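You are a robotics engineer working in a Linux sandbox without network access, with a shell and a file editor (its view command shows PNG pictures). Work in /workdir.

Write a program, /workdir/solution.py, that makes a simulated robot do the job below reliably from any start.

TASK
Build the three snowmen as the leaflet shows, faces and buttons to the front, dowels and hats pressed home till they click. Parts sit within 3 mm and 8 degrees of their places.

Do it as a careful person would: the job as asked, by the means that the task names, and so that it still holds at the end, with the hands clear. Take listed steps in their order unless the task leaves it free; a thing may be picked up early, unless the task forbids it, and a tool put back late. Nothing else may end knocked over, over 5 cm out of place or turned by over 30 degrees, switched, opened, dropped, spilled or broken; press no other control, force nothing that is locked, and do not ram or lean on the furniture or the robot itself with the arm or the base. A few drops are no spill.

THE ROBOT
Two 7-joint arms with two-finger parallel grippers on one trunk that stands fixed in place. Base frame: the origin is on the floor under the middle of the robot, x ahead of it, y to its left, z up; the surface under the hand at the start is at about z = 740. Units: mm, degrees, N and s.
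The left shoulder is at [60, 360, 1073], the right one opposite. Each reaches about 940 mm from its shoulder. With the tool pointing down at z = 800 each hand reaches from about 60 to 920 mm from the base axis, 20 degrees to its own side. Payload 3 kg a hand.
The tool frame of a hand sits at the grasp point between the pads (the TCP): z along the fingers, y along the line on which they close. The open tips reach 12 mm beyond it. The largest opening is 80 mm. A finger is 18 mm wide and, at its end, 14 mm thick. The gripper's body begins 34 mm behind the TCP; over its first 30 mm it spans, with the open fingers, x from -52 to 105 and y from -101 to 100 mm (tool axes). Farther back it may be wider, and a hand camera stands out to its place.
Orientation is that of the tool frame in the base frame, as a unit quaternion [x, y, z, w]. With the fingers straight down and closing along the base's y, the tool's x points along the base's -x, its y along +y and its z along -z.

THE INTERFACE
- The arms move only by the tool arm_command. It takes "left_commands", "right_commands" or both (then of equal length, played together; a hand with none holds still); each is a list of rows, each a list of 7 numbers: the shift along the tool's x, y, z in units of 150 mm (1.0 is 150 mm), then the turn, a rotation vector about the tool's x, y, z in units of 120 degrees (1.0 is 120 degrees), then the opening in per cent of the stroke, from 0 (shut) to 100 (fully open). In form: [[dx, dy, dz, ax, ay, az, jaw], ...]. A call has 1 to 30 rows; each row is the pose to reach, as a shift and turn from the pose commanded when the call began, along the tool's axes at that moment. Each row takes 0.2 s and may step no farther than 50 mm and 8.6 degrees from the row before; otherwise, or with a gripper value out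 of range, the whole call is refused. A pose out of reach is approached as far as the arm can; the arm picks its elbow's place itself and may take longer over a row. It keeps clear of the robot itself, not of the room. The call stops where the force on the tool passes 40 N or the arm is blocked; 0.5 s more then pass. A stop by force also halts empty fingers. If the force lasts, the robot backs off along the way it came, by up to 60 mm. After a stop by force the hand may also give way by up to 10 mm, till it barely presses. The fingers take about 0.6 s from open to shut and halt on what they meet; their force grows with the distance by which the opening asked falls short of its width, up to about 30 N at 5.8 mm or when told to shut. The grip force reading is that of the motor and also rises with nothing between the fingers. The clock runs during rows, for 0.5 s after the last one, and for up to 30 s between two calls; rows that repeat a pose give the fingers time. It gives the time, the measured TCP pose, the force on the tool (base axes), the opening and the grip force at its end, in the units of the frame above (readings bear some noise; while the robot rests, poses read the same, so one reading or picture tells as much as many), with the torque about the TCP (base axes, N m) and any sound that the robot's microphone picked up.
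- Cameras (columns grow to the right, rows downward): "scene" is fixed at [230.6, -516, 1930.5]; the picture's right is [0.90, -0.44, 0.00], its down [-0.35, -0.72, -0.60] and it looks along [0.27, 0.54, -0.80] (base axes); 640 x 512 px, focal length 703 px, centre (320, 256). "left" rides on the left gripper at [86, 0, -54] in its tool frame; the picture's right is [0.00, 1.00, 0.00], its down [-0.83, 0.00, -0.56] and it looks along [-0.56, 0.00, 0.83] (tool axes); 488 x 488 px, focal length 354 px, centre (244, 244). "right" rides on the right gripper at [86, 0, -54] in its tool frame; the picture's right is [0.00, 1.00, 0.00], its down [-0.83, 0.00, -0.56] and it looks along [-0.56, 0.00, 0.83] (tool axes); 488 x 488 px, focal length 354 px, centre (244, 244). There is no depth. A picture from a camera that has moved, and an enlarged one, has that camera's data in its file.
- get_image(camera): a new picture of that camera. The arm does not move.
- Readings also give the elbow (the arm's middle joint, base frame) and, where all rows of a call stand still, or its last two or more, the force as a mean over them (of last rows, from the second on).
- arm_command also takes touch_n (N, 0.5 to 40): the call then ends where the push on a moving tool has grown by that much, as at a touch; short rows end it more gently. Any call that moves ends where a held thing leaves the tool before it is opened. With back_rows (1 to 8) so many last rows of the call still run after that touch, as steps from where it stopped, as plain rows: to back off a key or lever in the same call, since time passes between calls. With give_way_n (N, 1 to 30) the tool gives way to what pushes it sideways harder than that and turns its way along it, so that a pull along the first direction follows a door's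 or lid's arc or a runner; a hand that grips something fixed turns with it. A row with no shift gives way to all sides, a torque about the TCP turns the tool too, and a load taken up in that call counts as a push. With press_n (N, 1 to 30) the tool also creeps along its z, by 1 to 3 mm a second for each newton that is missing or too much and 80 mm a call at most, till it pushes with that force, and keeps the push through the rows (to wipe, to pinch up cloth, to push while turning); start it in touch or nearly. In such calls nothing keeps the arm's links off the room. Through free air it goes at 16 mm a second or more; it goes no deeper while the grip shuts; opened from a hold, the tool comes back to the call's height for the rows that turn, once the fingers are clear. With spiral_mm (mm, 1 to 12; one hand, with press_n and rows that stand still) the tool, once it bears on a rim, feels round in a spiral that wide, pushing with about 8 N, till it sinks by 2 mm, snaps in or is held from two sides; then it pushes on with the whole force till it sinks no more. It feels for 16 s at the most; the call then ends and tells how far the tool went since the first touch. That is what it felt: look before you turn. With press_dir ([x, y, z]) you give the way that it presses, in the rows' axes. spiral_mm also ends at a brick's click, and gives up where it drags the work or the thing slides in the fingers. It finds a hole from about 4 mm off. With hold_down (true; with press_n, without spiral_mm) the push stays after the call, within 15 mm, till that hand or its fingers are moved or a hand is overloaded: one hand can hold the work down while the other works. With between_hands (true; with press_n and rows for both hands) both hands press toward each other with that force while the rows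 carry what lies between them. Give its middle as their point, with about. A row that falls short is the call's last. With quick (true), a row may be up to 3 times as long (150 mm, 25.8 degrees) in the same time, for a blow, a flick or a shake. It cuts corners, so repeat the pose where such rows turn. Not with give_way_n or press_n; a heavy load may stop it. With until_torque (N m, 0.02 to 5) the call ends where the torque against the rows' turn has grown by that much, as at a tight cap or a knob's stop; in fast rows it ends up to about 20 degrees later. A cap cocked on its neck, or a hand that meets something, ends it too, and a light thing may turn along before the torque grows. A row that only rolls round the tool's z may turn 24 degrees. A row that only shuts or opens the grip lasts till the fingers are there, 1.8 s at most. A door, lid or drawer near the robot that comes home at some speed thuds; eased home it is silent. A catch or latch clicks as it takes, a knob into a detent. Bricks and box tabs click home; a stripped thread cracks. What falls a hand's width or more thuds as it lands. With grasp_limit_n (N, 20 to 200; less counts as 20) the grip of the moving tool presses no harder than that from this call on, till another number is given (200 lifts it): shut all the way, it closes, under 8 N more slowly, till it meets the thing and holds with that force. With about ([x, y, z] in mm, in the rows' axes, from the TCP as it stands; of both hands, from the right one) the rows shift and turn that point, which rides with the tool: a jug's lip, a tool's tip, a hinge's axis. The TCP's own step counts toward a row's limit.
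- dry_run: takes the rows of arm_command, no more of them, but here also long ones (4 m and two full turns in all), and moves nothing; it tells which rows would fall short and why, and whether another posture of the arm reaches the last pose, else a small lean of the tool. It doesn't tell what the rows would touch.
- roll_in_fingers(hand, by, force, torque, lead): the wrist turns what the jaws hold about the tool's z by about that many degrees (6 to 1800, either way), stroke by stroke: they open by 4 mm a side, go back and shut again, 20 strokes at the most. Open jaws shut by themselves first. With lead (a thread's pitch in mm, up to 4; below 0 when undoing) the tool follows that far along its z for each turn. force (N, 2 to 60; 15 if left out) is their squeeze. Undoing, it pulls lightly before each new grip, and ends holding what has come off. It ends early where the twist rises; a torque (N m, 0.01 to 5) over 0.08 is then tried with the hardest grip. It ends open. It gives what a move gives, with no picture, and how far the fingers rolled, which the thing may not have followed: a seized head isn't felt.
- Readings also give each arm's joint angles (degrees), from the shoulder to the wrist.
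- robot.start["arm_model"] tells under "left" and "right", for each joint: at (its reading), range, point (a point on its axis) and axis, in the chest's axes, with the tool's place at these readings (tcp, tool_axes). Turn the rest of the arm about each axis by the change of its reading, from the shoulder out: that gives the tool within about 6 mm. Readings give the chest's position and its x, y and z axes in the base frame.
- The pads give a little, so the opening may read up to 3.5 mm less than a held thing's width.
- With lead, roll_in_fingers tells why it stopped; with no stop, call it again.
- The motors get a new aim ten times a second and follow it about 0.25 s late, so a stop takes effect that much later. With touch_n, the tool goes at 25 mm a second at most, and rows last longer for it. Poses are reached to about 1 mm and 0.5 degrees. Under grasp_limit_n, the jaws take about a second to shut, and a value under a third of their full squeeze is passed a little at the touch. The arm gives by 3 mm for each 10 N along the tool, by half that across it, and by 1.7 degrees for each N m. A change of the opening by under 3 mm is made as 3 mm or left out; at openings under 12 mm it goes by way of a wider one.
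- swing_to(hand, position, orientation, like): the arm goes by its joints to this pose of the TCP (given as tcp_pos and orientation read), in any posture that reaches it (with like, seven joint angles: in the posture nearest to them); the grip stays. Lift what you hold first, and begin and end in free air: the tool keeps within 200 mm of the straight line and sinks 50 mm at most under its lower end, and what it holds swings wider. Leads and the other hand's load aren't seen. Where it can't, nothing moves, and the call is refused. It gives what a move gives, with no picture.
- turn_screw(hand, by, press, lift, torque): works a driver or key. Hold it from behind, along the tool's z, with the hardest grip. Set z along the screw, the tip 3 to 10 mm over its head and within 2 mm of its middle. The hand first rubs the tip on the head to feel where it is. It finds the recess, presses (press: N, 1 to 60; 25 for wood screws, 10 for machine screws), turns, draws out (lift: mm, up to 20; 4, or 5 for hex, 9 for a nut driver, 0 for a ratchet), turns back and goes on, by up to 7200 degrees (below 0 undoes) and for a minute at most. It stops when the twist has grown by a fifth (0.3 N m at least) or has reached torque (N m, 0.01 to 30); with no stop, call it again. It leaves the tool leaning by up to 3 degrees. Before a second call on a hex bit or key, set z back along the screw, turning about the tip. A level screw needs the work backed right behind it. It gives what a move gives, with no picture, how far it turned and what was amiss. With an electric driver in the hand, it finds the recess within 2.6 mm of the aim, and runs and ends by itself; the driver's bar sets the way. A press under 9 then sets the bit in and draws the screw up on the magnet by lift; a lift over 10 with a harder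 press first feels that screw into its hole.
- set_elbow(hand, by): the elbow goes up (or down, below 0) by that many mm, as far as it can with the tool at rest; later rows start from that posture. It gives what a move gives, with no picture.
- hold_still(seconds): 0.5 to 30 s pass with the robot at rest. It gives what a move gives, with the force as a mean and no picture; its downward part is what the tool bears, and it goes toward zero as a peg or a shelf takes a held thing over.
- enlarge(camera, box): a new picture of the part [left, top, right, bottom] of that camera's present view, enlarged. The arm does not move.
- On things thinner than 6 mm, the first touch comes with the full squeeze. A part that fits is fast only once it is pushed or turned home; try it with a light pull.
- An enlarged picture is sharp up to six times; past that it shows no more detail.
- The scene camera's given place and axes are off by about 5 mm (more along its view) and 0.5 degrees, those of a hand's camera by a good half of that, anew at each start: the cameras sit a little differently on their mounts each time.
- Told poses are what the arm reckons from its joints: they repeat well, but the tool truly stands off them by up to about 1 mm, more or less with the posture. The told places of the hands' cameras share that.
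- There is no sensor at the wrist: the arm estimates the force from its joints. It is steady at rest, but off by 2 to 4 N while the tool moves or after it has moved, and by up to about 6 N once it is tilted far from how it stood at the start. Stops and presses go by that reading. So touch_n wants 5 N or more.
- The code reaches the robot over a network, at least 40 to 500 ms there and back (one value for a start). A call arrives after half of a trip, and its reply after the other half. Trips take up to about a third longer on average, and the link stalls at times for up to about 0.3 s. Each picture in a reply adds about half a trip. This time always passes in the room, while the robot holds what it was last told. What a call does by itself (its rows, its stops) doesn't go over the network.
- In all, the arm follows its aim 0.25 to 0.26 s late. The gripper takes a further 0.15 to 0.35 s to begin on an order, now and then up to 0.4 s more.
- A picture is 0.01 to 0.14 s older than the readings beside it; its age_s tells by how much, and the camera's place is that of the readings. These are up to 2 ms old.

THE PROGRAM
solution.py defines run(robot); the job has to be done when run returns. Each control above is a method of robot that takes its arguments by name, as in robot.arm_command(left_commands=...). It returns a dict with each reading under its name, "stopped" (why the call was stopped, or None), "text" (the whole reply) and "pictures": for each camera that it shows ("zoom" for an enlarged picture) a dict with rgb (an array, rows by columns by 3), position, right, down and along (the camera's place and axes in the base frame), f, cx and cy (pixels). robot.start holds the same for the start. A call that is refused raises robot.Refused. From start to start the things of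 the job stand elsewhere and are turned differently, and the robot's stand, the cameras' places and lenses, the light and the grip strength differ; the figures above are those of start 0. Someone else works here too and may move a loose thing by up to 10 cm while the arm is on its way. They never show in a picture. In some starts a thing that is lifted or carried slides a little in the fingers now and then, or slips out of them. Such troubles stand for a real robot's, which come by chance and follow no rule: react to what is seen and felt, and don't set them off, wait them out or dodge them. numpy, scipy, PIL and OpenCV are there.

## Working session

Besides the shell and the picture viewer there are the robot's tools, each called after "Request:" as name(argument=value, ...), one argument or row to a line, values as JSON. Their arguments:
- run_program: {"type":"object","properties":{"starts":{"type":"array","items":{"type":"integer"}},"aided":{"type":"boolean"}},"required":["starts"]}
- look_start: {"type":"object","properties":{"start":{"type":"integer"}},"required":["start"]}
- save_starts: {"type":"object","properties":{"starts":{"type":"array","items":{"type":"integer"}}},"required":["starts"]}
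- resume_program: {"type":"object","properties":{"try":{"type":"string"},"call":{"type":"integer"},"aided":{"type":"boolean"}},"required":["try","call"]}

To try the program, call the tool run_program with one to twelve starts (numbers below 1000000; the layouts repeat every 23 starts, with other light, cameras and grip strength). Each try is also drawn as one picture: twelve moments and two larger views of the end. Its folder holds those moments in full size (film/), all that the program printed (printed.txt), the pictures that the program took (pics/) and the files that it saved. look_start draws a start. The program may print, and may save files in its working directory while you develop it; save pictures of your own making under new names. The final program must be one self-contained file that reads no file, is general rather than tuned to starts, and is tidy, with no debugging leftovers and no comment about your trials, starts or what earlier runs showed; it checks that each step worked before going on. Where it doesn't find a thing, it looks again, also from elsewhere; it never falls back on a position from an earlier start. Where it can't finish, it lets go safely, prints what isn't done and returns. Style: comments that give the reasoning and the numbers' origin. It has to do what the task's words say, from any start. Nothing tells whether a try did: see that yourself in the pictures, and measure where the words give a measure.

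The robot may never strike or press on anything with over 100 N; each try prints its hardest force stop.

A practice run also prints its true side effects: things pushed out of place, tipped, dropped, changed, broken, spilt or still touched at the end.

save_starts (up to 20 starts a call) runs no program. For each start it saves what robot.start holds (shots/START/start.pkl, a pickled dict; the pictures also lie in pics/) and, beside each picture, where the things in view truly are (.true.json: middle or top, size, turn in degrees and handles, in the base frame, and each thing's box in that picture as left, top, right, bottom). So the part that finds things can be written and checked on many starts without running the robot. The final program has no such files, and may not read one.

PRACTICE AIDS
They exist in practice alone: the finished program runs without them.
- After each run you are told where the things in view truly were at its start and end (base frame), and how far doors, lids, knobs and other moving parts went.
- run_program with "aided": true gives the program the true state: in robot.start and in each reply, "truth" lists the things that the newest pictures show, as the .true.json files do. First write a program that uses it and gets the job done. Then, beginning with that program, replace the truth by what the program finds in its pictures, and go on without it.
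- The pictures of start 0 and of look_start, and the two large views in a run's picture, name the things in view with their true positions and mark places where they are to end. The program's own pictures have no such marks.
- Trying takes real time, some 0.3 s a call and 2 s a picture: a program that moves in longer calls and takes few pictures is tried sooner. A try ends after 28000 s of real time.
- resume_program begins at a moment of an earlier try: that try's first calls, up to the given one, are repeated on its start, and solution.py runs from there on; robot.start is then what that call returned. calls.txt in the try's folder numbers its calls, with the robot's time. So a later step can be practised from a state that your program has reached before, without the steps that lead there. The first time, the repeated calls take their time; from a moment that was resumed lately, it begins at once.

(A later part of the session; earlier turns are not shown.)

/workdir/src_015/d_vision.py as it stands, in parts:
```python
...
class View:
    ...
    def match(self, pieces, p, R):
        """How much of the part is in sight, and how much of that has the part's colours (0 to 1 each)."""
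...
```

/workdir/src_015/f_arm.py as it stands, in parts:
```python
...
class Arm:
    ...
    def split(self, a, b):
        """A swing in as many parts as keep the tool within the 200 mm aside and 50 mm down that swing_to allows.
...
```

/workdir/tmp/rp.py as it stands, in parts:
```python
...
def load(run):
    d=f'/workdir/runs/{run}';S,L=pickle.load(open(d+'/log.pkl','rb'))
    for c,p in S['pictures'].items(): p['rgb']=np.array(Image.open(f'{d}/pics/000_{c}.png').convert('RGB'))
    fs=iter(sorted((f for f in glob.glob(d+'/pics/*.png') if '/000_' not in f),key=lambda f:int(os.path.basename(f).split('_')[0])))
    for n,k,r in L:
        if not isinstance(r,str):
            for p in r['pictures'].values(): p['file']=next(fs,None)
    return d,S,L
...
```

```bash
cd /workdir && cat src/g_plan.py src/b_parts.py
```

```text
# ---------------------------------------------------------------- choosing a grasp

# Where on the pads (tool x, y, z) a part may be held: their middle, or nearer the tips to keep those off the table.
PAD_SPOTS = np.array([(0, 0, 3), (0, 0, 6), (-3.5, 0, 6.5), (3.5, 0, 6.5), (0, 0, 8.5), (-5, 0, 9), (5, 0, 9),
                      (-6, 0, 9.8), (6, 0, 9.8)])
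TALLEST_TIP = BASE_TOP - SOCKET_DEPTH + max(DOWEL_LENGTH.values())
HOVER = 55.0        # from this high over a part on the table the open fingers clear all beads


class Holds(namedtuple('Holds', 'p R toll')):
    """Poses of a part in the tool frame, and a toll for each. All tolls and costs are reckoned in seconds."""

    def take(self, rows):
        return Holds(self.p[rows], self.R[rows], self.toll[rows])


def holds_on(thing, level, height, width, cramped):
    """Ways to close the fingers on a part at that height; for a bead, those from above it in orientation `level`.

    In a cramped place a bead may also be taken with the very tips, and with the hand leaning farther to its side.
    """
    shape = thing.shape
    if shape.is_bead:
        pitches, rolls, spots = (-36, -24, -12, 0, 12, 24, 33, 39, 45, 51, 57), (0, -9, 9), PAD_SPOTS[:4]
        if cramped:
            pitches, rolls, spots = pitches + (-33, -30, -27, -18, 48, 54, 61), (0, -7, 7, -14, 14), PAD_SPOTS[1:]
        R = np.swapaxes(hand_axes(*grid(np.arange(5, 360, 10), pitches, rolls)), 1, 2) @ level
        R = R[np.abs(R[:, 1, 2]) < 0.72]           # not on the flat ends
    else:
        R, spots = turn(Y, np.arange(0, 360, 6)), PAD_SPOTS
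    spot, i = grid(range(len(spots)), range(len(R)))
    p, R = spots[spot] - height * R[i, :, 2], R[i]
    toll = np.sum((spots[spot] - PAD_SPOTS[0]) ** 2, axis=1) / 12 + abs(height) / 10
    if shape.is_bead and thing.oriented:
        # A pad that closes on a button would push the bead askew. So would one that closes on an edge
        # between its twelve facets, which lie round its waist at 15, 45, ... degrees from the face.
        edgewise = np.abs(np.degrees(np.arctan2(R[:, 1, 1], R[:, 1, 0])) % 30 - 15)
        toll += 0.6 * edgewise + 15 * np.abs(R[:, 1, 2]).clip(0, 0.2)
        toll += 4 * (np.abs(R[:, 1] @ unit([place for _, place in shape.marks]).T).max(axis=1) > 0.92)
    # What stands out beyond the pads, a nose or a brim, has to pass the fingers.
    balls = carried(shape.balls if thing.oriented else shape.balls[:1], p, R)
    proud = np.abs(balls[..., 1]) + balls[..., 3] > width / 2 + 0.5
    room = np.min([box.distance(balls[..., :3]) for box in fingers(width)], axis=0) - balls[..., 3]
    return Holds(p, R, toll).take(~(proud & (room < 1.5)).any(axis=1))


def awkwardness(R):
    """A toll for the tool's lean; inf where the camera or the hand's side would be lower than the fingers."""
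    up = R[..., 2, :]
    pitch, roll = np.degrees(np.arctan2(up[..., 0], -up[..., 2])), np.abs(90 - angle(up, Y))
    return np.where((pitch > -39) & (pitch < 67) & (roll < 22), ((pitch - 8) / 35) ** 2 + roll / 10, np.inf)


def tightness(room):
    """A toll for a clearance (mm): none from 6 mm on, and more than a second grasp costs where it is next to nothing."""
    return np.where(room > 0.2, 0.7 * np.maximum(0, 6 - room) ** 2, np.inf)


def rise_from(bench, shape, p):
    """How far a part at p has to rise to be free: on the base, till it is above all dowels."""
    if shape.kind == 'dowel' or min(np.linalg.norm((p - bench.socket(colour))[:2]) for colour in COLOURS) > 8:
        return HOVER
    return max(HOVER, TALLEST_TIP + 14 - p[2] - shape.low)


Choice = namedtuple('Choice', 'cost row p R rise posture')


class Station:
    """Tool poses at one end of a carry: a row for each hold, a column for each pose (p, R) of the part there.

    The tool comes straight down by `rise`, after a level move of `aside` mm toward its camera's side.
    """

    def __init__(self, arm, holds, p, R, gap, rise=HOVER, aside=0.0, skip=(), toll=0.0):
        self.arm, self.gap, self.rise, self.aside, self.skip = arm, gap, rise, aside, skip
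        self.R = R @ np.swapaxes(holds.R, 1, 2)[:, None]
        self.p = p - np.einsum('hvij,hj->hvi', self.R, holds.p)
        self.hope = toll + awkwardness(self.R)
        for height in 0, rise:
            likely = np.isfinite(self.hope)
            self.hope[likely] += np.where(arm.reaches(self.p[likely] + height * Z, self.R[likely]), 0, np.inf)
        likely = np.isfinite(self.hope)
        self.hope[likely] += tightness(arm.bench.hand_room(self.p[likely], self.R[likely], gap, skip))
        self.cost = np.full(self.hope.shape, np.inf)
        self.postures = np.zeros(self.hope.shape + (7,))
        self.solved = np.zeros(self.hope.shape, bool)

    def solve(self, row_toll=0.0, count=120):
        """Works out the arm's postures and the whole way down for the most promising poses not yet solved."""
        rank = np.where(self.solved, np.inf, self.hope + np.reshape(row_toll, (-1, 1)))
        chosen = np.argsort(rank, axis=None)[:min(count, np.isfinite(rank).sum())]
        at = np.unravel_index(chosen, rank.shape)
        p, R, bench = self.p[at], self.R[at], self.arm.bench
        way = [height * Z for height in np.linspace(0, self.rise, 2 + int(self.rise / 60))[1:]]
        way.append(way[-1] - self.aside * unit(R[:, :, 0] * (1, 1, 0)))
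        self.postures[at], seconds = self.arm.postures(p, R, way)
        sweep = [bench.hand_room(p + shift, R, self.gap, self.skip) for shift in [9 * Z, 19 * Z, 32 * Z] + way[:-2]]
        sweep += [bench.hand_room(p + shift, R, WIDEST, self.skip) for shift in way[-2:]]
        self.cost[at] = self.hope[at] + seconds + tightness(np.min(sweep, axis=0)) / 2
        self.solved[at] = True

    def choice(self, row):
        column = self.cost[row].argmin()
        return Choice(self.cost[row, column], row, self.p[row, column], self.R[row, column], self.rise,
                      self.postures[row, column])

    def best(self, row_toll=0.0):
        """The cheapest pose that the arm can take; its cost, which includes the row's toll, is inf if there is none."""
        for _ in range(4):
            self.solve(row_toll)
            total = self.cost.min(axis=1) + row_toll
            if np.isfinite(total.min()):
                break
        return self.choice(total.argmin())._replace(cost=total.min())


def spins(shape):
    """The turns about its axis that leave a part the same."""
    return turn(Z, [0] if shape.is_bead else np.arange(0, 360, 15))


def where_it_lies(arm, thing, holds, gap):
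    R = thing.R if thing.shape.is_bead else hand_level(thing.R[:, 2])
    return Station(arm, holds, thing.p, R @ spins(thing.shape), gap, rise_from(arm.bench, thing.shape, thing.p))


def hand_level(axis):
    """An orientation with that z and a level y, so that fingers along y close level."""
    return turn(Z, np.degrees(np.arctan2(axis[1], axis[0]))) @ turn(Y, angle(axis, Z))


def on_its_seat(arm, thing, holds, gap):
    """On the snowman. The hand first stands aside, so that its camera sees the dowel's tip past the part."""
    shape = thing.shape
    p, R = arm.bench.seat(shape)
    aside = 0 if shape.kind == 'dowel' else shape.radius + 32
    low_camera = np.maximum(0, -holds.R[:, :1, 2]) * 10       # it would judge distances badly
    return Station(arm, holds, p, R @ spins(shape), gap, rise_from(arm.bench, shape, p), aside, [thing], low_camera)


def open_spots(arm, thing, count):
    """Places on the table with much room round them, near the base and the part; each with a toll."""
    bench = arm.bench
    x, y = grid(np.arange(-280, 100, 20), np.arange(-400, 440, 20))
    spots = bench.origin + np.column_stack([x, y, 0 * x]) @ bench.axes.T
    ground = bench.ground(spots[:, None] + circle(45, 8))
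    spots[:, 2] = ground[:, 0]
    balls = np.column_stack([spots + 25 * Z, 0 * x])[:, None]
    room = np.min([cdist(balls[:, 0, :3], bench.balls([thing])[:, :3]).min(axis=1, initial=200)]
                  + [box.distance(bench.local(balls[:, 0, :3])) for box in OBSTACLES], axis=0)
    # Seen from above, the arm is handiest some 450 mm from its shoulder, and as far from the trunk at least.
    handy = np.abs(np.linalg.norm((spots - arm.chain.points[1])[:, :2], axis=1) - 450)
    toll = (np.maximum(0, 130 - room) / 20) ** 2 + (handy / 100) ** 2 + np.linalg.norm(spots - thing.p, axis=1) / 300
    toll += (np.maximum(0, 480 - np.linalg.norm(spots[:, :2], axis=1)) / 30) ** 2
    toll[(np.ptp(ground, axis=1) > 0) | (room < 60)] = np.inf
    chosen, tolls = [], []
    for _ in range(count):
        chosen.append(spots[toll.argmin()])
        tolls.append(toll.min())
        toll[np.linalg.norm(spots - chosen[-1], axis=1) < 90] = np.inf
    return np.array(chosen), np.array(tolls)


def ways_to_lie(thing, holds, gap):
    """For each hold, the best way to lay the part down, a toll for what is then left to right, and the whole toll."""
    shape = thing.shape
    rest, roll = grid(shape.rests, (0, -20, 20, -40, 40))
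    # Turned by `spin` about its axis, it leaves the hand nearest to upright.
    up = direction(0, -80) @ holds.R
    spin = 180 - np.degrees(np.arctan2(up[:, 1], up[:, 0]))
    lying = turn(Y, rest) @ turn(Z, (spin[:, None] + roll) * (rest > 0))
    tool = lying @ np.swapaxes(holds.R, 1, 2)[:, None]
    corners = np.vstack([box.grid() for box in HAND + fingers(gap)])
    corners = corners[ConvexHull(corners).vertices] - holds.p[:, None]
    lowest = shape.stand(turn(Y, rest)) + (tool[..., 2, :] @ np.swapaxes(corners, 1, 2)).min(axis=2)
    # A further grasp takes some 30 s and rights a part by about 90 degrees.
    toll = 8 * (rest > 0) + rest / 3 + np.zeros_like(lowest)
    if shape.is_bead and thing.oriented:
        # Face down it would roll, and a nose to the side is where the next grasp needs a pad.
        _, sideways, up = np.moveaxis(lying[..., 0], -1, 0)
        toll += 25 * np.maximum(0, -up - 0.4)
        toll += (30 if shape.kind == 'head' else 5) * sideways ** 2 * np.sin(np.radians(rest))
    whole = toll + awkwardness(tool) + tightness(lowest)
    best = np.arange(len(toll)), whole.argmin(axis=1)
    return lying[best], toll[best], whole[best]


def on_the_table(arm, thing, holds, gap):
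    """On an open spot, as upright as each hold allows, and turned so that the next grasp is an easy one."""
    shape, (lying, tilt_toll, _) = thing.shape, ways_to_lie(thing, holds, gap)
    spots, spot_tolls = open_spots(arm, thing, 3)
    spot, yaw = grid(range(len(spots)), np.arange(0, 360, 15))
    # The next grasp comes aslant from the side of the face, or of the top if the part isn't upright yet.
    aslant = hand_axes(yaw + 180, 45)
    ahead = arm.postures(spots[spot] + 20 * Z, aslant, [HOVER * Z])[1]
    ahead = np.minimum(ahead - min(ahead.min(), 1e3), 25) / 2
    ahead += tightness(arm.bench.hand_room(spots[spot] + 25 * Z, aslant, WIDEST, [thing]) + 1).clip(0, 12)
    p = spots[spot] + shape.stand(lying)[:, None, None] * Z
    return Station(arm, holds, p, turn(Z, yaw) @ lying[:, None], gap, skip=[thing],
                   toll=tilt_toll[:, None] + spot_tolls[spot] - spot_tolls[0] + ahead)


Plan = namedtuple('Plan', 'cost pick hold width gap destination')


def plan_carry(arm, thing, destination, cramped):
    """The best grasp that is free both where the part lies and at the destination, or None."""
    plans = []
    level = arm.bench.seat(thing.shape)[1] if destination is on_its_seat else thing.R
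    for height, width in thing.shape.grips:
        holds, gap = holds_on(thing, level, height, width, cramped), width + (6 if cramped else 12)
        if not len(holds.p):
            continue
        if destination is on_its_seat:
            hope = on_its_seat(arm, thing, holds, gap).hope.min(axis=1)
        else:
            hope = ways_to_lie(thing, holds, gap)[2]
        holds, hope = holds.take(np.isfinite(hope)), hope[np.isfinite(hope)]
        pick = where_it_lies(arm, thing, holds, gap)
        for _ in range(5):
            pick.solve(holds.toll + hope)
            so_far = holds.toll + pick.cost.min(axis=1, initial=np.inf)
            rows = np.argsort(so_far + hope)[:min(10, np.isfinite(so_far + hope).sum())]
            if len(rows):
                place = destination(arm, thing, holds.take(rows), gap).best(so_far[rows])
                row, hope[rows] = rows[place.row], np.inf
                if np.isfinite(place.cost):
                    plans.append(Plan(place.cost, pick.choice(row), holds.take(row), width, gap, destination))
                    break
        if plans:
            break
    return plans[0] if plans else None


def plan_move(arm, thing):
    """Straight to its seat if that is as good as by way of the table, which costs a second grasp; or None."""
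    for cramped in False, True:
        direct = plan_carry(arm, thing, on_its_seat, cramped) if thing.named and thing.oriented else None
        detour = 18 + 15 * thing.moves
        if direct and direct.cost < detour + 8:
            return direct
        staged = plan_carry(arm, thing, on_the_table, cramped)
        if direct or staged:
            return direct if not staged or direct and direct.cost < staged.cost + detour else staged
    return None


# ---------------------------------------------------------------- the kit

COLOURS = ('red', 'green', 'blue')
BEADS = ('ball', 'belly', 'head')
STEPS = ('dowel', 'ball', 'belly', 'scarf', 'head', 'hat')

# Sizes of the kit's parts, measured in enlarged pictures.
SOCKET_ALONG = {'red': 86.5, 'green': -3.5, 'blue': -86.5}     # from the middle of the base, to its left
SOCKET_RING, SOCKET_DEPTH = 12.0, 15.0                         # radius of the painted ring; depth of the hole
DOWEL_LENGTH = {'red': 155.0, 'green': 137.0, 'blue': 120.0}
DOWEL_RADIUS, DOWEL_PAINT = 4.0, 32.0
BEAD_DIAMETER = {'red': (55, 45, 36), 'green': (47, 38, 31), 'blue': (39, 32, 27)}
BEAD_FLAT, BEAD_MOUTH = 0.89, 6.15                             # height over diameter; radius of the countersink
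SCARF_RADIUS, SCARF_HEIGHT = {'red': 18.0, 'green': 15.8, 'blue': 14.0}, 8.0
HAT_SIZE = {'red': (19.3, 12.0, 26.0), 'green': (17.6, 10.9, 23.5), 'blue': (15.9, 9.7, 21.0)}  # brim, crown, height
HAT_BRIM = 3.0


def circle(radius, count):
    return radius * direction(np.arange(count) * 360 / count, 0)


def direction(azimuth, elevation):
    a, e = np.radians(azimuth), np.radians(elevation)
    return np.stack(np.broadcast_arrays(np.cos(e) * np.cos(a), np.cos(e) * np.sin(a), np.sin(e)), axis=-1)


class Piece:
    """A convex solid of revolution of one material, from its profile of (height, radius) pairs."""

    def __init__(self, material, profile):
        self.material, self.profile = material, profile
        self.span = profile[0][0], profile[-1][0]
        self.points = np.vstack([circle(r, 40) + h * Z for h, r in profile])

    def raised(self, by):
        return Piece(self.material, [(h + by, r) for h, r in self.profile])


def disc(material, radius):
    return [Piece(material, [(0, radius), (0.01, radius)])]


class Shape:
    """One part of the kit. Its frame has z up along the hole and, for beads, x out of the face.

    pieces: what it looks like; balls: spheres (x, y, z, radius) that stand for it in collision tests;
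    low, high: its ends along z; grips: (height, width) where the fingers can close on it;
    rests: the tilts at which it lies still on a table; marks: (material, place) of a bead's spots.
    """

    def __init__(self, kind, colour):
        self.kind, self.colour, self.name = kind, colour, f'{colour} {kind}'
        self.is_bead, self.clicks, self.is_soft = kind in BEADS, kind in ('dowel', 'hat'), kind == 'scarf'
        {'dowel': self.dowel, 'scarf': self.scarf, 'hat': self.hat}.get(kind, self.bead)()
        self.points = np.vstack([piece.points for piece in self.pieces])
        self.low, self.high = self.points[:, 2].min(), self.points[:, 2].max()
        self.balls = np.array(self.balls, float)
        self.radius = self.points[:, 0].max()

    def stand(self, R):
        """Height of the origin over the surface that the part lies on, when turned so."""
        return -(R[..., 2, :] @ self.points.T).min(axis=-1)

    def dowel(self):
        """The origin is the middle of the painted tip."""
        r, top = DOWEL_RADIUS, DOWEL_PAINT / 2
        foot = top - DOWEL_LENGTH[self.colour]
        self.pieces = [Piece(None, [(foot, r - 1.2), (foot + 1.5, r), (-top, r)]),
                       Piece(self.colour, [(-top, r), (top - 2.5, r), (top, r - 1.8)])]
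        self.balls = [(0, 0, h, r + 0.3) for h in np.linspace(foot + r + 0.3, top - r, 26)]
        self.grips, self.rests = [(0, 2 * r), (-20, 2 * r)], [90]

    def scarf(self):
        r, h = SCARF_RADIUS[self.colour], SCARF_HEIGHT / 2
        self.pieces = [Piece(self.colour, [(-h, r - 1.8), (1.8 - h, r), (h - 1.8, r), (h, r - 1.8)])]
        self.balls = [(*point, h) for point in circle(r - h, 12)]
        self.grips, self.rests = [(0, 2 * r)], [0]

    def hat(self):
        """The origin is the middle of the crown's black upper part."""
        brim, crown, height = HAT_SIZE[self.colour]
        band = HAT_BRIM + 0.35 * (height - HAT_BRIM)
        low = -(band + height) / 2
        self.pieces = [Piece('black', [(low, brim), (low + HAT_BRIM, brim)]),
                       Piece(self.colour, [(low + HAT_BRIM, crown), (low + band, crown)]),
                       Piece('black', [(low + band, crown - 0.3), (low + height - 0.8, crown + 0.2),
                                       (low + height, crown - 0.6)])]
        self.balls = [(0, 0, low + height / 2, min(crown, height / 2))]
        self.balls += [(*point + (low + 1.5) * Z, 1.5) for point in circle(brim - 1.5, 28)]
        self.balls += [(*point + (low + height - 4) * Z, 4) for point in circle(crown - 3.7, 8)]
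        self.grips = [(0, 2 * crown), (low + HAT_BRIM / 2, 2 * brim)]
        self.rests = [0, 90 + np.degrees(np.arctan2(brim - crown, height - HAT_BRIM)), 180]

    def bead(self):
        """A sphere about the origin, cut flat at both ends. Its side is faceted, so it also rests aslant."""
        r = BEAD_DIAMETER[self.colour][BEADS.index(self.kind)] / 2
        angles = np.linspace(-1, 1, 17) * np.arcsin(BEAD_FLAT)
        self.pieces = [Piece('white', list(zip(r * np.sin(angles), r * np.cos(angles))))]
        self.balls = [(0, 0, 0, r)]
        self.grips, self.rests = [(0, 2 * r)], [0, 42, 67, 90, 113, 138, 180]
        spots = {'ball': [(0, 9)], 'belly': [(0, 36), (0, 9), (0, -17)], 'head': [(-45, -2), (45, -2)]}[self.kind]
        self.marks = [(self.colour, (r + 1.2) * direction(*spot)) for spot in spots]
        if self.kind == 'head':
            self.marks += [('black', (r + 1) * direction(side, 19.3)) for side in (-22, 22)]
            self.marks += [('orange', (r + 4.2) * direction(0, -2))]
            self.balls += [(r + 2, 0, 0, 3), (r + 6, 0, 0, 2), (r + 10, 0, 0, 1.5)]


SHAPES = {(kind, colour): Shape(kind, colour) for kind in STEPS for colour in COLOURS}
BEAD_SHAPES = [shape for shape in SHAPES.values() if shape.is_bead]
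```

```bash
cd /workdir && cat tmp/calls.py; cat tmp/dv.sh; cat tmp/tr.py; cat tmp/pv.py; cat tmp/lib.py; cat exp/dev.py; cat mk.sh; ls runs
```

```text
import pickle,sys,numpy as np
S,L=pickle.load(open(f'/workdir/runs/{sys.argv[1]}/log.pkl','rb'))
for i in range(int(sys.argv[2]),int(sys.argv[3])+1):
    n,k,r=L[i-1]
    if isinstance(r,str): print(i,n,'REFUSED',r);continue
    h='left' if 'left_commands' in k or k.get('hand')=='left' or k.get('camera')=='left' else 'right'
    if n in('get_image','enlarge'): print(i,n,k.get('box',''));continue
    rows=k.get(h+'_commands')
    ex=[l[:150] for l in r['text'].split('\n') if l and not l.startswith(('left_','right_','chest','t:'))]
    print(i,n,h[0],'t',r['t'],(len(rows),(np.array(rows[-1])*[150,150,150,120,120,120,.8]).round(1).tolist()) if rows else '',k.get('touch_n',''),'p',r[h+'_tcp_pos'],'F',r[h+'_force'],'w',r[h+'_grip_width'],ex)
#!/bin/bash
# dv.sh run pattern-from [n]
grep -v survey /workdir/runs/$1/dev.txt | awk -v p="$2" 'f||$0~p{f=1;print}' | grep -v "lift $\|approach cost\| enter $\|set_down $\|survey\|clicked False" | sed 's/arm_command stopped: stopped in//; s/the force on the tool change.\?//; s/  */ /g' | cut -c1-175 | head -${3:-60}
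# tr.py run name [from] : truth timeline
import pickle,sys
S,L=pickle.load(open(f'/workdir/runs/{sys.argv[1]}/log.pkl','rb'))
last=None;out=[]
for i,(n,k,r) in enumerate(L):
    if isinstance(r,str): continue
    for t in r.get('truth') or []:
        w=sys.argv[2].split()
        if all(x in t['name'].split() for x in w) and (t['centre'],t['yaw'])!=last and i>=int(sys.argv[3]):
            last=t['centre'],t['yaw'];out.append(f"{i+1}:{[int(x) for x in t['centre']]} y{t['yaw']:.0f} t{t['tilt']}")
print('; '.join(out[:int(sys.argv[4]) if len(sys.argv)>4 else 14]))
# pv.py run:call[:crop x,y,half] ... -> montage of raw pictures
exec(open('/workdir/tmp/lib.py').read())
ims=[];runs={}
for a in sys.argv[2:]:
    w=a.split(':');r=runs.setdefault(w[0],None) or Run(w[0]);runs[w[0]]=r;i=int(w[1])
    while r.L[i-1][0] not in('get_image','enlarge'): i-=1
    im=pic(r.d,r.L,i)['rgb']
    if len(w)>2: x,y,h=map(int,w[2].split(','));im=im[max(y-h,0):y+h,max(x-h,0):x+h]
    im=cv2.resize(im,(400,400),interpolation=cv2.INTER_CUBIC);cv2.putText(im,f'{w[0][-4:]}:{i}',(4,14),0,.5,(255,255,0));ims.append(im)
montage(ims,int(sys.argv[1]))
import pickle,json,sys,time,glob
for _f in sorted(glob.glob('/workdir/src/*.py')): exec(compile(open(_f).read(),_f,'exec'))
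from PIL import Image
np.set_printoptions(suppress=True,precision=2,linewidth=200)
def overlay(view,items,rgb=None):
    im=np.clip(view.rgb if rgb is None else rgb,0,255).astype(np.uint8).copy()
    for pieces,p,R in items:
        for m,P,N in view.outline(pieces,p,R):
            for u in view.project(P): cv2.circle(im,tuple(np.rint(u*8).astype(int)),7,(255,0,255),-1,cv2.LINE_AA,3)
    return im
def montage(ims,n,path='/workdir/tmp/g.png',size=None):
    if size: ims=[cv2.resize(i,(size,size),interpolation=cv2.INTER_AREA) for i in ims]
    ims=list(ims)+[ims[0]*0]*(-len(ims)%n)
    Image.fromarray(np.vstack([np.hstack(ims[i:i+n]) for i in range(0,len(ims),n)])).save(path)
def truth(s):
    T={}
    for c in ['scene','left','right']:
        for t in json.load(open(f'/workdir/shots/{s}/pics/000_{c}.true.json'))['things']: T[t['name']]=t
    return T
def start(s): return pickle.load(open(f'/workdir/shots/{s}/start.pkl','rb'))
def logview(l,mount=np.zeros(6),white=np.full(3,185.)):
    h=l['cam'];r=l['read'];p=np.array(r[h+'_tcp_pos']);R=Rotation.from_quat(r[h+'_orientation']).as_matrix()
    v=View(dict(l,position=p+R@CAMERA_PLACE),mount,white)
    for box in fingers(r[h+'_grip_width']):
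        v.paint(v.robot,p+(box.middle+(box.grid()-box.middle)*(1+1.2/box.half))@R.T,1)
    v.hide(np.zeros((0,4)));v.tool=p,R
    return v
exec(open('/workdir/tmp/rp.py').read())
import re
class Run:
    """Views of a logged run, with the mounts that it had found."""
    def __init__(s,run):
        s.d,s.S,s.L=load(run);s.start=s.S;s.bench=b=Bench();s.arms={h:Arm(s,h,b) for h in('left','right')}
        s.arms['left'].other,s.arms['right'].other=s.arms['right'],s.arms['left']
        for h,l in zip(('left','right'),[l for l in open(s.d+'/dev.txt') if ' calibrate [' in l]):
            m=re.search(r'calibrate (\[.*?\]) \[(.*?)\] (\S+)',l);s.arms[h].mount=np.array(eval(m[1]));b.origin=np.array(m[2].split(),float);b.axes=turn(Z,float(m[3]))
    def view(s,i):
        r=next((r for n,k,r in s.L[:i][::-1] if not isinstance(r,str) and 'left_tcp_pos' in r),s.S)
        for a in s.arms.values(): a.read(r)
        s.arm=s.arms[s.L[i-1][1]['camera']]
        return s.arm.seen(pic(s.d,s.L,i))
    def truth(s,i):
        T={}
        for n,k,r in s.L[:i]:
            if not isinstance(r,str):
                for t in r.get('truth') or []: T[t['name']]=t
        return T
def restore(run,i):
    """Bench things as at the last observe at or before call i."""
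    snap=pickle.load(open(run.d+'/snap.pkl','rb'));k=max(j for j in snap if j<=i);run.bench.things=[]
    for kind,col,p,R,named,oriented,built,pixel,ex in snap[k]:
        t=Thing(SHAPES[kind,col],p,R);t.named,t.oriented,t.built,t.pixel,t.examined=named,oriented,built,pixel,ex;run.bench.things.append(t)
    return k

# ---- development wrapper
import pickle, traceback, time
np.set_printoptions(suppress=True,precision=1,linewidth=200)
LOG=[];LIMIT=[2200,14]
class Spy:
    def __init__(s,r): s.r=r; s.start=r.start; s.Refused=r.Refused; s.t=0; s.truth={}; s.note(r.start)
    def note(s,r):
        for t in r.get('truth') or []: s.truth[t['name']]=t
    def __getattr__(s,n):
        def f(**k):
            if s.t>LIMIT[0] or sum('TROUBLE' in l for l in DEV)>LIMIT[1]: raise RuntimeError('dev limit')
            try: r=getattr(s.r,n)(**k)
            except s.Refused as e:
                LOG.append((n,k,str(e))); note('   call',len(LOG),'REFUSED',e); raise
            s.t=r.get('t',s.t); s.note(r)
            LOG.append((n,k,dict(r,pictures={c:{a:b for a,b in p.items() if a!='rgb'} for c,p in (r.get('pictures') or {}).items()})))
            ex=[l for l in r['text'].split('\n') if l.startswith('heard')]
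            if r.get('stopped') or ex: note('   call',len(LOG),n,'stopped:',(r.get('stopped') or '')[:60],ex)
            return r
        return f
DEV=[]
def note(*a):
    s=' '.join(str(x) for x in a); DEV.append(s)
def wrap(cls,name,after=None):
    old=getattr(cls,name)
    def new(self,*a,**k):
        n0=len(LOG)
        try: r=old(self,*a,**k)
        except Trouble as e:
            note(f'[{n0}-{len(LOG)}] t{self.robot.t:.0f}',name,'TROUBLE',e); raise
        note(f'[{n0}-{len(LOG)}] t{self.robot.t:.0f}',name,after(self,r,*a,**k) if after else ''); return r
    setattr(cls,name,new)
def lean(R): return [int(round(x)) for x in(np.degrees(np.arctan2(R[1,0],R[0,0])),np.degrees(np.arctan2(R[2,0],-R[2,2])),90-angle(R[2],Y))]
def desc(j,t):
    s=f"{t.shape.name}{'' if t.named else '?'}{'' if t.oriented else '~'} {t.p} tilt {angle(t.R[:,2],Z):.1f} yaw {(np.degrees(np.arctan2(t.R[1,0],t.R[0,0]))+270)%360-180:.1f}"
    for n,x in j.robot.truth.items():
        w=n.split()
        if w[0]==t.shape.colour and t.shape.kind in w: s+=f" | T {x['centre']} {x['tilt']} {x['yaw']}"
    return s
wrap(Job,'calibrate',lambda j,r,a:f'{a.mount.round(2).tolist()} {j.bench.origin} {j.bench.axes[1,0]*57.3:.2f} white {a.white}')
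wrap(Job,'survey',lambda j,r,*a:'; '.join(f"{t.shape.name}{j.bench.local(t.p).round().astype(int).tolist()}" for t in j.bench.things if not t.built))
wrap(Job,'examine',lambda j,r,t:desc(j,t)+('' if t in j.bench.things else ' removed'))
wrap(Job,'grasp',lambda j,r,a,t,p:f'{t.shape.name} {a.side} {p.destination.__name__} cost {p.cost:.0f} {lean(p.pick.R)} hold {a.hold[0]} w {a.width}/{p.width}')
wrap(Job,'gauge_hold',lambda j,r,a,*x,**k:f'hold {a.hold[0]} axis {a.hold[1][:,2].round(3).tolist()} w {a.width} tool {lean(a.R)}')
wrap(Job,'sight_guide',lambda j,r,a,p:f'{r[0]} {r[1].round(3).tolist()}')
wrap(Job,'set_down',lambda j,r,a,g:'')
wrap(Job,'release',lambda j,r,*a:desc(j,r))
wrap(Job,'enter');wrap(Job,'lift');wrap(Job,'settle')
wrap(Job,'inspect',lambda j,r,t,a:desc(j,t)+f' high {t.p[2]-j.bench.seat(t.shape)[0][2]:.1f} {r}')
wrap(Job,'approach',lambda j,r,*a:f'cost {r.cost:.1f}')
wrap(Job,'lean_of',lambda j,r,t,a:desc(j,t)+f' lean {r:.1f}')
wrap(Job,'build',lambda j,r,s:f'{s.name} {r}')
SNAP={}
_observe=observe
def observe(bench,view,held=None):
    SNAP[len(LOG)]=[(t.shape.kind,t.shape.colour,t.p.copy(),t.R.copy(),t.named,t.oriented,t.built,t.pixel,t.examined) for t in bench.things]
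    _observe(bench,view,held)
_run=run
def run(robot):
    try: _run(Spy(robot))
    except Exception: print(traceback.format_exc()[-300:])
    finally:
        pickle.dump((dict(robot.start,pictures={c:{a:b for a,b in p.items() if a!='rgb'} for c,p in robot.start['pictures'].items()}),LOG),open('log.pkl','wb')); pickle.dump(SNAP,open('snap.pkl','wb')); open('dev.txt','w').write('\n'.join(DEV)+'\n')
#!/bin/bash
cd /workdir; if [ "$1" = dev ]; then cat src/*.py exp/dev.py $2 > solution.py; else cat src/*.py > solution.py; fi; python3 tmp/chk.py; wc -l solution.py
003_start3
004_start3
005_start3
006_start1
006_start22
007_start0
008_start0
009_start0
010_start0
011_start0
011_start10
011_start5
012_start0
012_start18
012_start2
012_start3
012_start4
012_start9
013_start18
013_start3
014_start0
014_start1
014_start11
014_start15
014_start21
014_start22
014_start4
014_start7
015_start24
015_start29
015_start30
015_start31
015_start34
015_start35
015_start36
015_start37
015_start38
015_start39
015_start40
015_start44
```

```bash
cd /workdir && sed -i "s/'w',r\[h+'_grip_width'\],ex/'w',r[h+'_grip_width'],'sq',r[h+'_finger_force'],ex/" tmp/calls.py && for r in 24 29 30 31 34 35 36 37 38 39 40 44; do echo == $r; grep TROUBLE runs/015_start$r/dev.txt | cut -c1-130; done; python3 tmp/calls.py 015_start31 376 384 | cut -c1-260; python3 tmp/calls.py 015_start39 405 413| cut -c1-260
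```

```text
== 24
[353-355] t576 approach TROUBLE stopped (left hand): the held thing left the tool; the commanded pose is now the measured one
[353-355] t576 enter TROUBLE stopped (left hand): the held thing left the tool; the commanded pose is now the measured one
[632-636] t1012 approach TROUBLE stopped (left hand): the held thing left the tool; the commanded pose is now the measured one
[632-636] t1012 set_down TROUBLE stopped (left hand): the held thing left the tool; the commanded pose is now the measured one
[666-667] t1057 lift TROUBLE it did not come up with the hand
== 29
[430-441] t840 grasp TROUBLE the fingers did not close on it
[501-505] t967 grasp TROUBLE something is in the way of the fingers
== 30
[52-55] t73 sight_guide TROUBLE its socket is not to be seen
[50-55] t73 enter TROUBLE its socket is not to be seen
[56-56] t75 approach TROUBLE it cannot be put there as it is held
[56-56] t75 set_down TROUBLE it cannot be put there as it is held
[73-76] t106 sight_guide TROUBLE its socket is not to be seen
[71-76] t106 enter TROUBLE its socket is not to be seen
[77-77] t108 approach TROUBLE it cannot be put there as it is held
[77-77] t108 set_down TROUBLE it cannot be put there as it is held
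[95-98] t141 sight_guide TROUBLE its socket is not to be seen
[93-98] t141 enter TROUBLE its socket is not to be seen
[99-99] t143 approach TROUBLE it cannot be put there as it is held
[99-99] t143 set_down TROUBLE it cannot be put there as it is held
[558-559] t898 lift TROUBLE it did not come up with the hand
== 31
[382-383] t601 lift TROUBLE it did not come up with the hand
== 34
[193-199] t296 approach TROUBLE it has slipped out
[193-199] t296 enter TROUBLE it has slipped out
[422-423] t670 lift TROUBLE it did not come up with the hand
[630-632] t1010 approach TROUBLE it has slipped out
[630-632] t1010 enter TROUBLE it has slipped out
[653-654] t1044 lift TROUBLE it did not come up with the hand
[784-785] t1245 approach TROUBLE stopped (left hand): the held thing left the tool; the commanded pose is now the measured one
[784-785] t1245 enter TROUBLE stopped (left hand): the held thing left the tool; the commanded pose is now the measured one
== 35
== 36
== 37
== 38
== 39
[297-302] t516 grasp TROUBLE it is no longer where it was
[411-412] t711 lift TROUBLE it did not come up with the hand
== 40
[405-406] t643 approach TROUBLE stopped (left hand): the held thing left the tool; the commanded pose is now the measured one
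[405-406] t643 enter TROUBLE stopped (left hand): the held thing left the tool; the commanded pose is now the measured one
[407-407] t645 approach TROUBLE it cannot be put there as it is held
[407-407] t645 set_down TROUBLE it cannot be put there as it is held
== 44
[419-421] t710 approach TROUBLE it has slipped out
[419-421] t710 enter TROUBLE it has slipped out
[422-422] t712 approach TROUBLE it cannot be put there as it is held
[422-422] t712 set_down TROUBLE it cannot be put there as it is held
[477-478] t798 lift TROUBLE it did not come up with the hand
[523-524] t871 lift TROUBLE it did not come up with the hand
376 swing_to l t 591.9   p [746.4, 124.0, 827.2] F [0.3, -1.2, -0.6] w 79.7 sq 0.1 []
377 get_image 
378 arm_command l t 594.2 (2, [0.1, -1.7, 0.0, 0.0, 0.0, 0.0, 48.0])  p [745.0, 123.8, 826.4] F [0.1, -2.0, -1.0] w 47.8 sq 0.1 ["left joints allow a turn about the tool's z of: [160.0, -180.0]"]
379 arm_command l t 596.9 (2, [-32.3, -0.0, 44.5, 0.0, 0.0, 0.0, 48.0]) 8 p [744.6, 123.9, 771.0] F [-0.7, -0.1, 0.3] w 47.8 sq 0.1 ["left joints allow a turn about the tool's z of: [160.0, -180.0]"]
380 arm_command l t 598.1 (1, [0.0, 0.0, 0.0, 0.0, 0.0, 0.0, 37.0])  p [744.6, 124.0, 771.4] F [-0.3, -0.6, -0.4] w 36.7 sq 0.1 ["left joints allow a turn about the tool's z of: [160.0, -180.0]"]
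381 arm_command l t 599.3 (1, [0.0, 0.0, 0.0, 0.0, 0.0, 0.0, 32.8])  p [744.7, 124.1, 771.5] F [0.2, -0.2, -0.1] w 33.4 sq 1.0 ["left joints allow a turn about the tool's z of: [160.0, -180.0]"]
382 arm_command l t 600.1 (1, [0.0, 0.0, 0.0, 0.0, 0.0, 0.0, 32.8])  p [744.7, 124.1, 771.5] F [0.4, -0.1, -0.3] w 33.4 sq 1.2 ["left joints allow a turn about the tool's z of: [160.0, -180.0]"]
383 arm_command l t 601.0 (2, [32.3, 0.0, -44.5, 0.0, 0.0, 0.0, 32.8])  p [744.6, 123.9, 826.4] F [-1.0, -1.6, 0.1] w 32.8 sq 0.0 ["left joints allow a turn about the tool's z of: [160.0, -180.0]"]
384 hold_still r t 602.6   p [480.2, -299.8, 1050.2] F [-0.1, -1.5, -0.7] w 80.0 sq 0.0 []
405 swing_to l t 699.8   p [796.3, 106.9, 825.7] F [-0.4, -1.1, -0.7] w 80.0 sq 0.1 []
406 get_image 
407 arm_command l t 702.3 (2, [0.2, -0.2, 0.1, -0.0, -0.0, -0.0, 43.6])  p [796.3, 106.5, 825.2] F [0.3, -1.1, 0.2] w 43.9 sq 0.1 ["left joints allow a turn about the tool's z of: [320.0, -40.0]"]
408 arm_command l t 705.2 (2, [-27.5, 0.0, 47.6, 0.0, 0.0, 0.0, 43.6]) 8 p [796.1, 106.5, 770.4] F [-0.2, -0.5, 0.1] w 43.9 sq 0.1 ["left joints allow a turn about the tool's z of: [310.0, -40.0]"]
409 arm_command l t 706.5 (1, [0.0, 0.0, 0.0, 0.0, 0.0, 0.0, 32.6])  p [796.1, 106.5, 770.4] F [0.1, -0.5, 0.3] w 32.9 sq 0.0 ["left joints allow a turn about the tool's z of: [310.0, -40.0]"]
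410 arm_command l t 708.1 (1, [0.0, 0.0, 0.0, 0.0, 0.0, 0.0, 28.8])  p [795.7, 106.4, 770.4] F [-1.6, -0.1, 0.5] w 26.9 sq 3.6 ["left joints allow a turn about the tool's z of: [310.0, -40.0]", 'stopped in row 1 (left hand): the held thing left the tool; the c
411 arm_command l t 709.5 (1, [0.0, 0.0, 0.0, 0.0, 0.0, 0.0, 28.8])  p [795.7, 106.5, 770.6] F [-0.2, -0.4, 0.2] w 29.2 sq 6.3 ["left joints allow a turn about the tool's z of: [310.0, -40.0]"]
412 arm_command l t 711.1 (2, [27.6, -0.0, -47.6, 0.0, 0.0, 0.0, 28.8])  p [796.0, 106.4, 825.4] F [0.9, 0.6, 0.3] w 29.2 sq 0.1 ["left joints allow a turn about the tool's z of: [320.0, -40.0]"]
413 hold_still r t 712.8   p [479.9, -300.3, 1050.0] F [-0.7, -2.3, 0.5] w 80.0 sq 0.1 []
```

```bash
cd /workdir && cat > tmp/sc.py <<'E'
import pickle,sys,re,glob,numpy as np
for d in sorted(glob.glob(f'/workdir/runs/{sys.argv[1]}*')):
    S,L=pickle.load(open(d+'/log.pkl','rb'))
    for l in open(d+'/dev.txt'):
        m=re.match(r'\[(\d+)-(\d+)\] t\d+ grasp (\w+) scarf (\w+) (\w+) cost \d+ (\[.*?\]) hold (\[.*?\]) w (\S+)',l)
        if not m: continue
        b=int(m[2]);h=m[4];seq=[]
        for i in range(b-3,b+16):
            n,k,r=L[i]
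            if isinstance(r,str) or h+'_grip_width' not in r: continue
            if i>b and r[h+'_grip_width']>float(m[8].split('/')[1])+2: break
            seq.append(f"{'|' if i==b else ''}{r[h+'_grip_width']:.1f}/{r[h+'_finger_force']:.1f}{'!' if r['stopped'] and 'left the' in r['stopped'] else ''}{'T' if 'thud' in r['text'] else ''}")
        print(d[-2:],b,m[3][0],m[8].split('/')[1],m[6],re.sub(' +',' ',m[7]),' '.join(seq[:10]))
E
python3 tmp/sc.py 015
```

```text
24 482 r 36.0 [-102, 36, 0] [-6.5 0. 9.3] 36.6/0.0 33.3/2.2 33.3/2.1 |33.3/2.1 33.3/2.4 33.3/3.2 33.3/2.5 33.3/2.6 33.3/2.4
24 510 g 31.6 [-99, 30, 0] [-4.7 0. 9.3] 32.3/0.1 29.0/1.8 29.0/2.4 |29.0/1.9 29.0/2.5 29.0/2.0 29.0/2.0 29.0/1.8 29.0/2.1
24 537 b 28.0 [-105, 12, 0] [-0.1 0. 9.1] 29.0/0.1 25.7/2.2 25.7/2.5 |25.7/2.0 25.7/2.2 25.7/2.3 25.7/2.3 25.7/2.1 25.7/2.6
29 387 r 36.0 [-97, 36, 0] [-5.9 0. 10. ] 36.8/0.0 27.8/12.8! 33.3/1.6 |33.3/1.6 33.3/2.1 33.3/1.9 33.3/1.3 33.3/1.0 32.3/1.0
29 415 g 31.6 [-102, 30, 0] [-5.2 0. 9.6] 32.6/0.0 28.5/0.9! 29.1/2.2 |29.1/2.4 29.1/2.1 29.1/2.1 29.1/2.2 29.1/2.1 29.1/2.4
29 450 b 28.0 [-115, 12, 0] [0.1 0. 8.2] 29.1/0.1 25.0/3.0! 25.3/3.5 |25.3/3.3 25.3/3.4 25.3/3.4 25.3/2.9 25.3/2.6
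30 533 r 36.0 [-95, 36, 0] [-6.4 0. 9.4] 36.6/0.1 33.4/1.8 33.4/1.8 |33.4/1.7 33.4/1.5 33.4/2.4 33.4/1.8 33.4/2.2 33.4/2.4
30 558 g 31.6 [-100, 30, 0] [-5.3 0. 8.9] 32.9/0.2 23.9/14.6! 29.2/2.1 |28.8/0.2 28.8/0.1
30 579 g 31.6 [-94, 30, 0] [-4.4 0. 9.3] 32.7/0.0 29.2/1.1 29.2/1.5 |29.2/1.4 29.2/0.9 29.2/1.6 29.2/1.3 29.2/1.4 29.2/1.3
30 603 b 28.0 [-107, 12, 0] [-0.2 0. 8.2] 29.0/0.0 25.1/2.4! 25.3/3.3 |25.3/2.8 25.3/3.5 25.3/3.8 25.3/3.1 25.3/3.3
31 382 r 36.0 [95, 36, 0] [-6.3 0. 9.6] 36.7/0.1 33.4/1.0 33.4/1.2 |32.8/0.0 32.8/0.1
31 405 r 36.0 [-97, 36, 0] [-5.7 0. 9.6] 36.7/0.0 28.7/12.5! 33.4/1.9 |33.6/2.0 33.6/2.8 33.6/2.5 33.6/2.6 33.6/2.5 33.6/2.4
31 429 g 31.6 [-93, 30, 0] [-4.7 0. 9.4] 32.6/0.3 29.2/1.7 29.2/1.7 |29.2/1.5 29.2/1.4 29.2/1.7 29.2/1.7 29.2/1.2 29.3/1.6
31 453 b 28.0 [-101, 12, 0] [-0.3 0. 8.5] 29.0/0.0 25.9/2.5 25.9/2.1 |25.9/1.7 25.9/2.5 25.9/2.3 25.9/1.9 25.9/2.4 25.8/2.5
34 629 r 36.0 [-91, 42, 0] [-6.1 0. 10. ] 37.0/0.0 30.4/4.9! 34.0/2.3 |33.4/2.4 32.3/0.0 32.3/0.0T 32.3/0.1
34 653 r 36.0 [-168, 42, 0] [-6.1 0. 10.6] 37.0/0.3 33.8/3.0 33.6/2.7 |32.3/0.0! 32.3/0.0
34 675 r 36.0 [178, 36, 0] [-6. 0. 10.6] 37.0/0.0 33.0/1.8! 33.0/2.1 |33.0/1.9 33.0/1.9 33.0/2.0 33.0/1.6 33.0/1.8 33.0/1.2
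34 703 g 31.6 [-94, 30, 0] [-4.6 0. 9.3] 32.3/0.1 28.8/2.0 28.8/1.6 |28.8/1.8 28.8/1.8 28.8/1.2 28.8/1.2 28.8/1.5 28.8/1.9
34 727 b 28.0 [-111, 12, 0] [0.1 0. 8.4] 28.8/0.5 25.4/2.2! 25.4/2.6 |25.4/3.3 25.4/2.4 25.4/2.8 25.4/3.1 25.4/3.5
35 314 r 36.0 [-97, 36, 0] [-5.7 0. 10.7] 36.8/0.1 33.2/1.1 33.4/1.3 |33.2/1.8 33.2/1.6 33.2/1.6 33.2/1.0 33.2/1.1 33.2/1.7
35 341 g 31.6 [-97, 30, 0] [-4.9 0. 8.9] 32.3/0.0 29.2/1.9 29.2/1.9 |29.2/1.8 29.2/1.6 29.2/1.7 29.2/1.6 29.2/2.2 29.2/1.6
35 366 b 28.0 [-100, 12, 0] [0.2 0. 8.5] 29.0/0.0 25.2/0.1! 25.8/2.2 |25.8/2.2 25.8/1.6 25.8/1.9 25.8/1.9 25.8/1.9 26.0/2.2
36 324 r 36.0 [-90, 42, 0] [-5.9 0. 10.6] 36.9/0.0 31.9/2.8 31.9/2.6 |31.9/2.7 31.9/2.5 31.9/3.2 31.9/2.3 31.9/2.6 31.9/2.4
36 348 g 31.6 [-98, 30, 0] [-5.2 0. 9.8] 32.9/0.0 28.5/2.2! 28.5/2.7 |28.5/3.2 28.5/2.6 28.5/2.6 28.5/3.0 28.5/2.3 28.5/2.5
36 381 b 28.0 [-104, 12, 0] [0.4 0. 8.9] 29.1/0.1 25.7/2.8 25.7/2.2 |25.7/2.2 25.7/2.6 25.7/2.0 25.7/2.7 25.7/2.0 25.7/2.7
37 383 r 36.0 [-96, 36, 0] [-5.7 0. 9.9] 37.4/0.0 33.1/2.1 33.1/2.3 |33.0/2.3 33.1/1.9 33.0/2.5 33.0/2.4 33.0/2.1 33.1/2.3
37 407 g 31.6 [-97, 30, 0] [-4.4 0. 8.9] 33.0/0.0 26.7/5.0! 29.4/1.5 |29.4/2.0 29.4/1.9 29.4/1.6 29.4/1.7 29.4/2.2 29.2/1.7
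37 434 b 28.0 [-111, 12, 0] [0.6 0. 9.2] 29.0/0.0 25.9/2.4 25.9/2.2 |25.9/2.2 25.9/2.7 25.9/2.2 25.9/2.2 25.9/2.6
38 380 r 36.0 [-103, 36, 0] [-6. 0. 10.1] 37.1/0.0 32.2/1.4! 32.9/2.9 |32.9/2.4 32.9/3.2 32.9/3.4 32.9/3.0 32.9/3.4 32.5/2.8
38 407 g 31.6 [-96, 30, 0] [-4.7 0. 9.2] 32.2/0.1 29.0/2.1 29.0/1.8 |29.0/1.9 29.0/2.5 29.0/2.4 29.0/2.0 29.0/1.9 29.0/1.7
38 434 b 28.0 [-111, 12, 0] [-0.1 0. 8.4] 29.4/0.0 26.2/2.4 26.2/1.8 |26.2/2.2 26.2/2.2 26.2/2.6 26.2/2.3 26.2/2.3
39 387 r 36.0 [-88, 36, 0] [-5.8 0. 10. ] 36.8/0.0 33.4/1.3 33.4/1.8 |33.4/1.6 33.4/1.4 33.4/1.6 33.4/1.6 33.4/1.5 33.4/2.0
39 411 g 31.6 [-95, 30, 0] [-5.2 0. 9.2] 32.9/0.0 26.9/3.6! 29.2/6.3 |29.2/0.1 29.2/0.2
39 432 g 31.6 [-96, 30, 0] [-5. 0. 9.1] 32.9/0.0 27.6/6.7 30.1/1.2 |28.8/1.7 28.8/2.3 28.8/2.2 28.8/1.9 28.8/2.2 28.8/2.4
39 456 b 28.0 [-107, 12, 0] [-0.2 0. 9.3] 28.8/0.8 25.3/1.2! 26.0/3.1 |26.0/2.4 26.0/2.1 26.0/2.8 26.0/2.6 26.0/3.1
40 378 r 36.0 [-102, 36, 0] [-5.3 0. 10. ] 37.4/0.0 33.2/2.9 33.2/3.0 |33.2/2.5 33.2/3.3 33.2/2.7 33.2/2.5 33.2/2.2 33.2/2.5
40 404 g 31.6 [-100, 30, 0] [-4.9 0. 8.8] 32.3/0.0 28.9/2.6 28.9/2.7 |28.9/2.5! 28.9/2.8! 28.9/2.6 28.9/2.0 28.9/2.5 28.9/2.3
40 429 g 31.6 [-104, 30, 0] [-5.4 0. 8.6] 32.2/0.1 28.7/3.1! 28.7/2.9 |28.7/2.7 28.7/2.6 28.7/3.3 28.7/3.0 28.7/3.0 28.7/3.5
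40 454 b 28.0 [-102, 12, 0] [-0.1 0. 8.6] 28.7/0.1 25.3/3.7! 25.3/3.6 |25.3/3.3 25.3/3.0 25.3/3.8 25.3/2.7 25.3/3.2 25.3/3.2
44 418 r 36.0 [-91, 42, 0] [-5. 0. 8.3] 36.8/0.1 33.0/1.3 33.0/1.5 |33.2/1.6 33.2/1.0 33.2/0.7 33.2/1.2 33.2/1.6 33.0/1.8 33.2/1.3
44 450 r 36.0 [-87, 42, 0] [-4.9 0. 8.8] 37.6/0.0 32.8/1.5 32.8/1.6 |33.0/2.2 33.0/2.0 33.0/1.3 33.0/1.5 33.0/1.2 33.0/2.2
44 477 g 31.6 [-89, 30, 0] [-5.2 0. 8.7] 32.4/0.0 28.8/1.0 28.8/1.3 |28.4/0.0 28.4/0.0
44 500 g 31.6 [-104, 30, 0] [-5.8 0. 9.1] 32.4/0.1 29.0/0.1! 28.6/3.3 |28.4/3.5 28.4/3.6 28.4/3.3 28.4/3.6 28.4/2.8 28.4/3.4
44 523 b 28.0 [-160, 0, 0] [ 5.8 0. 10.3] 28.8/1.5 26.2/1.0 26.2/1.2 |25.8/0.0 25.8/0.1
44 543 b 28.0 [-111, 12, 0] [-0.4 0. 8.6] 29.2/1.2 25.6/1.5 25.6/1.6 |25.8/2.8 25.8/1.5 25.8/2.3 25.8/2.2 25.8/1.9
```

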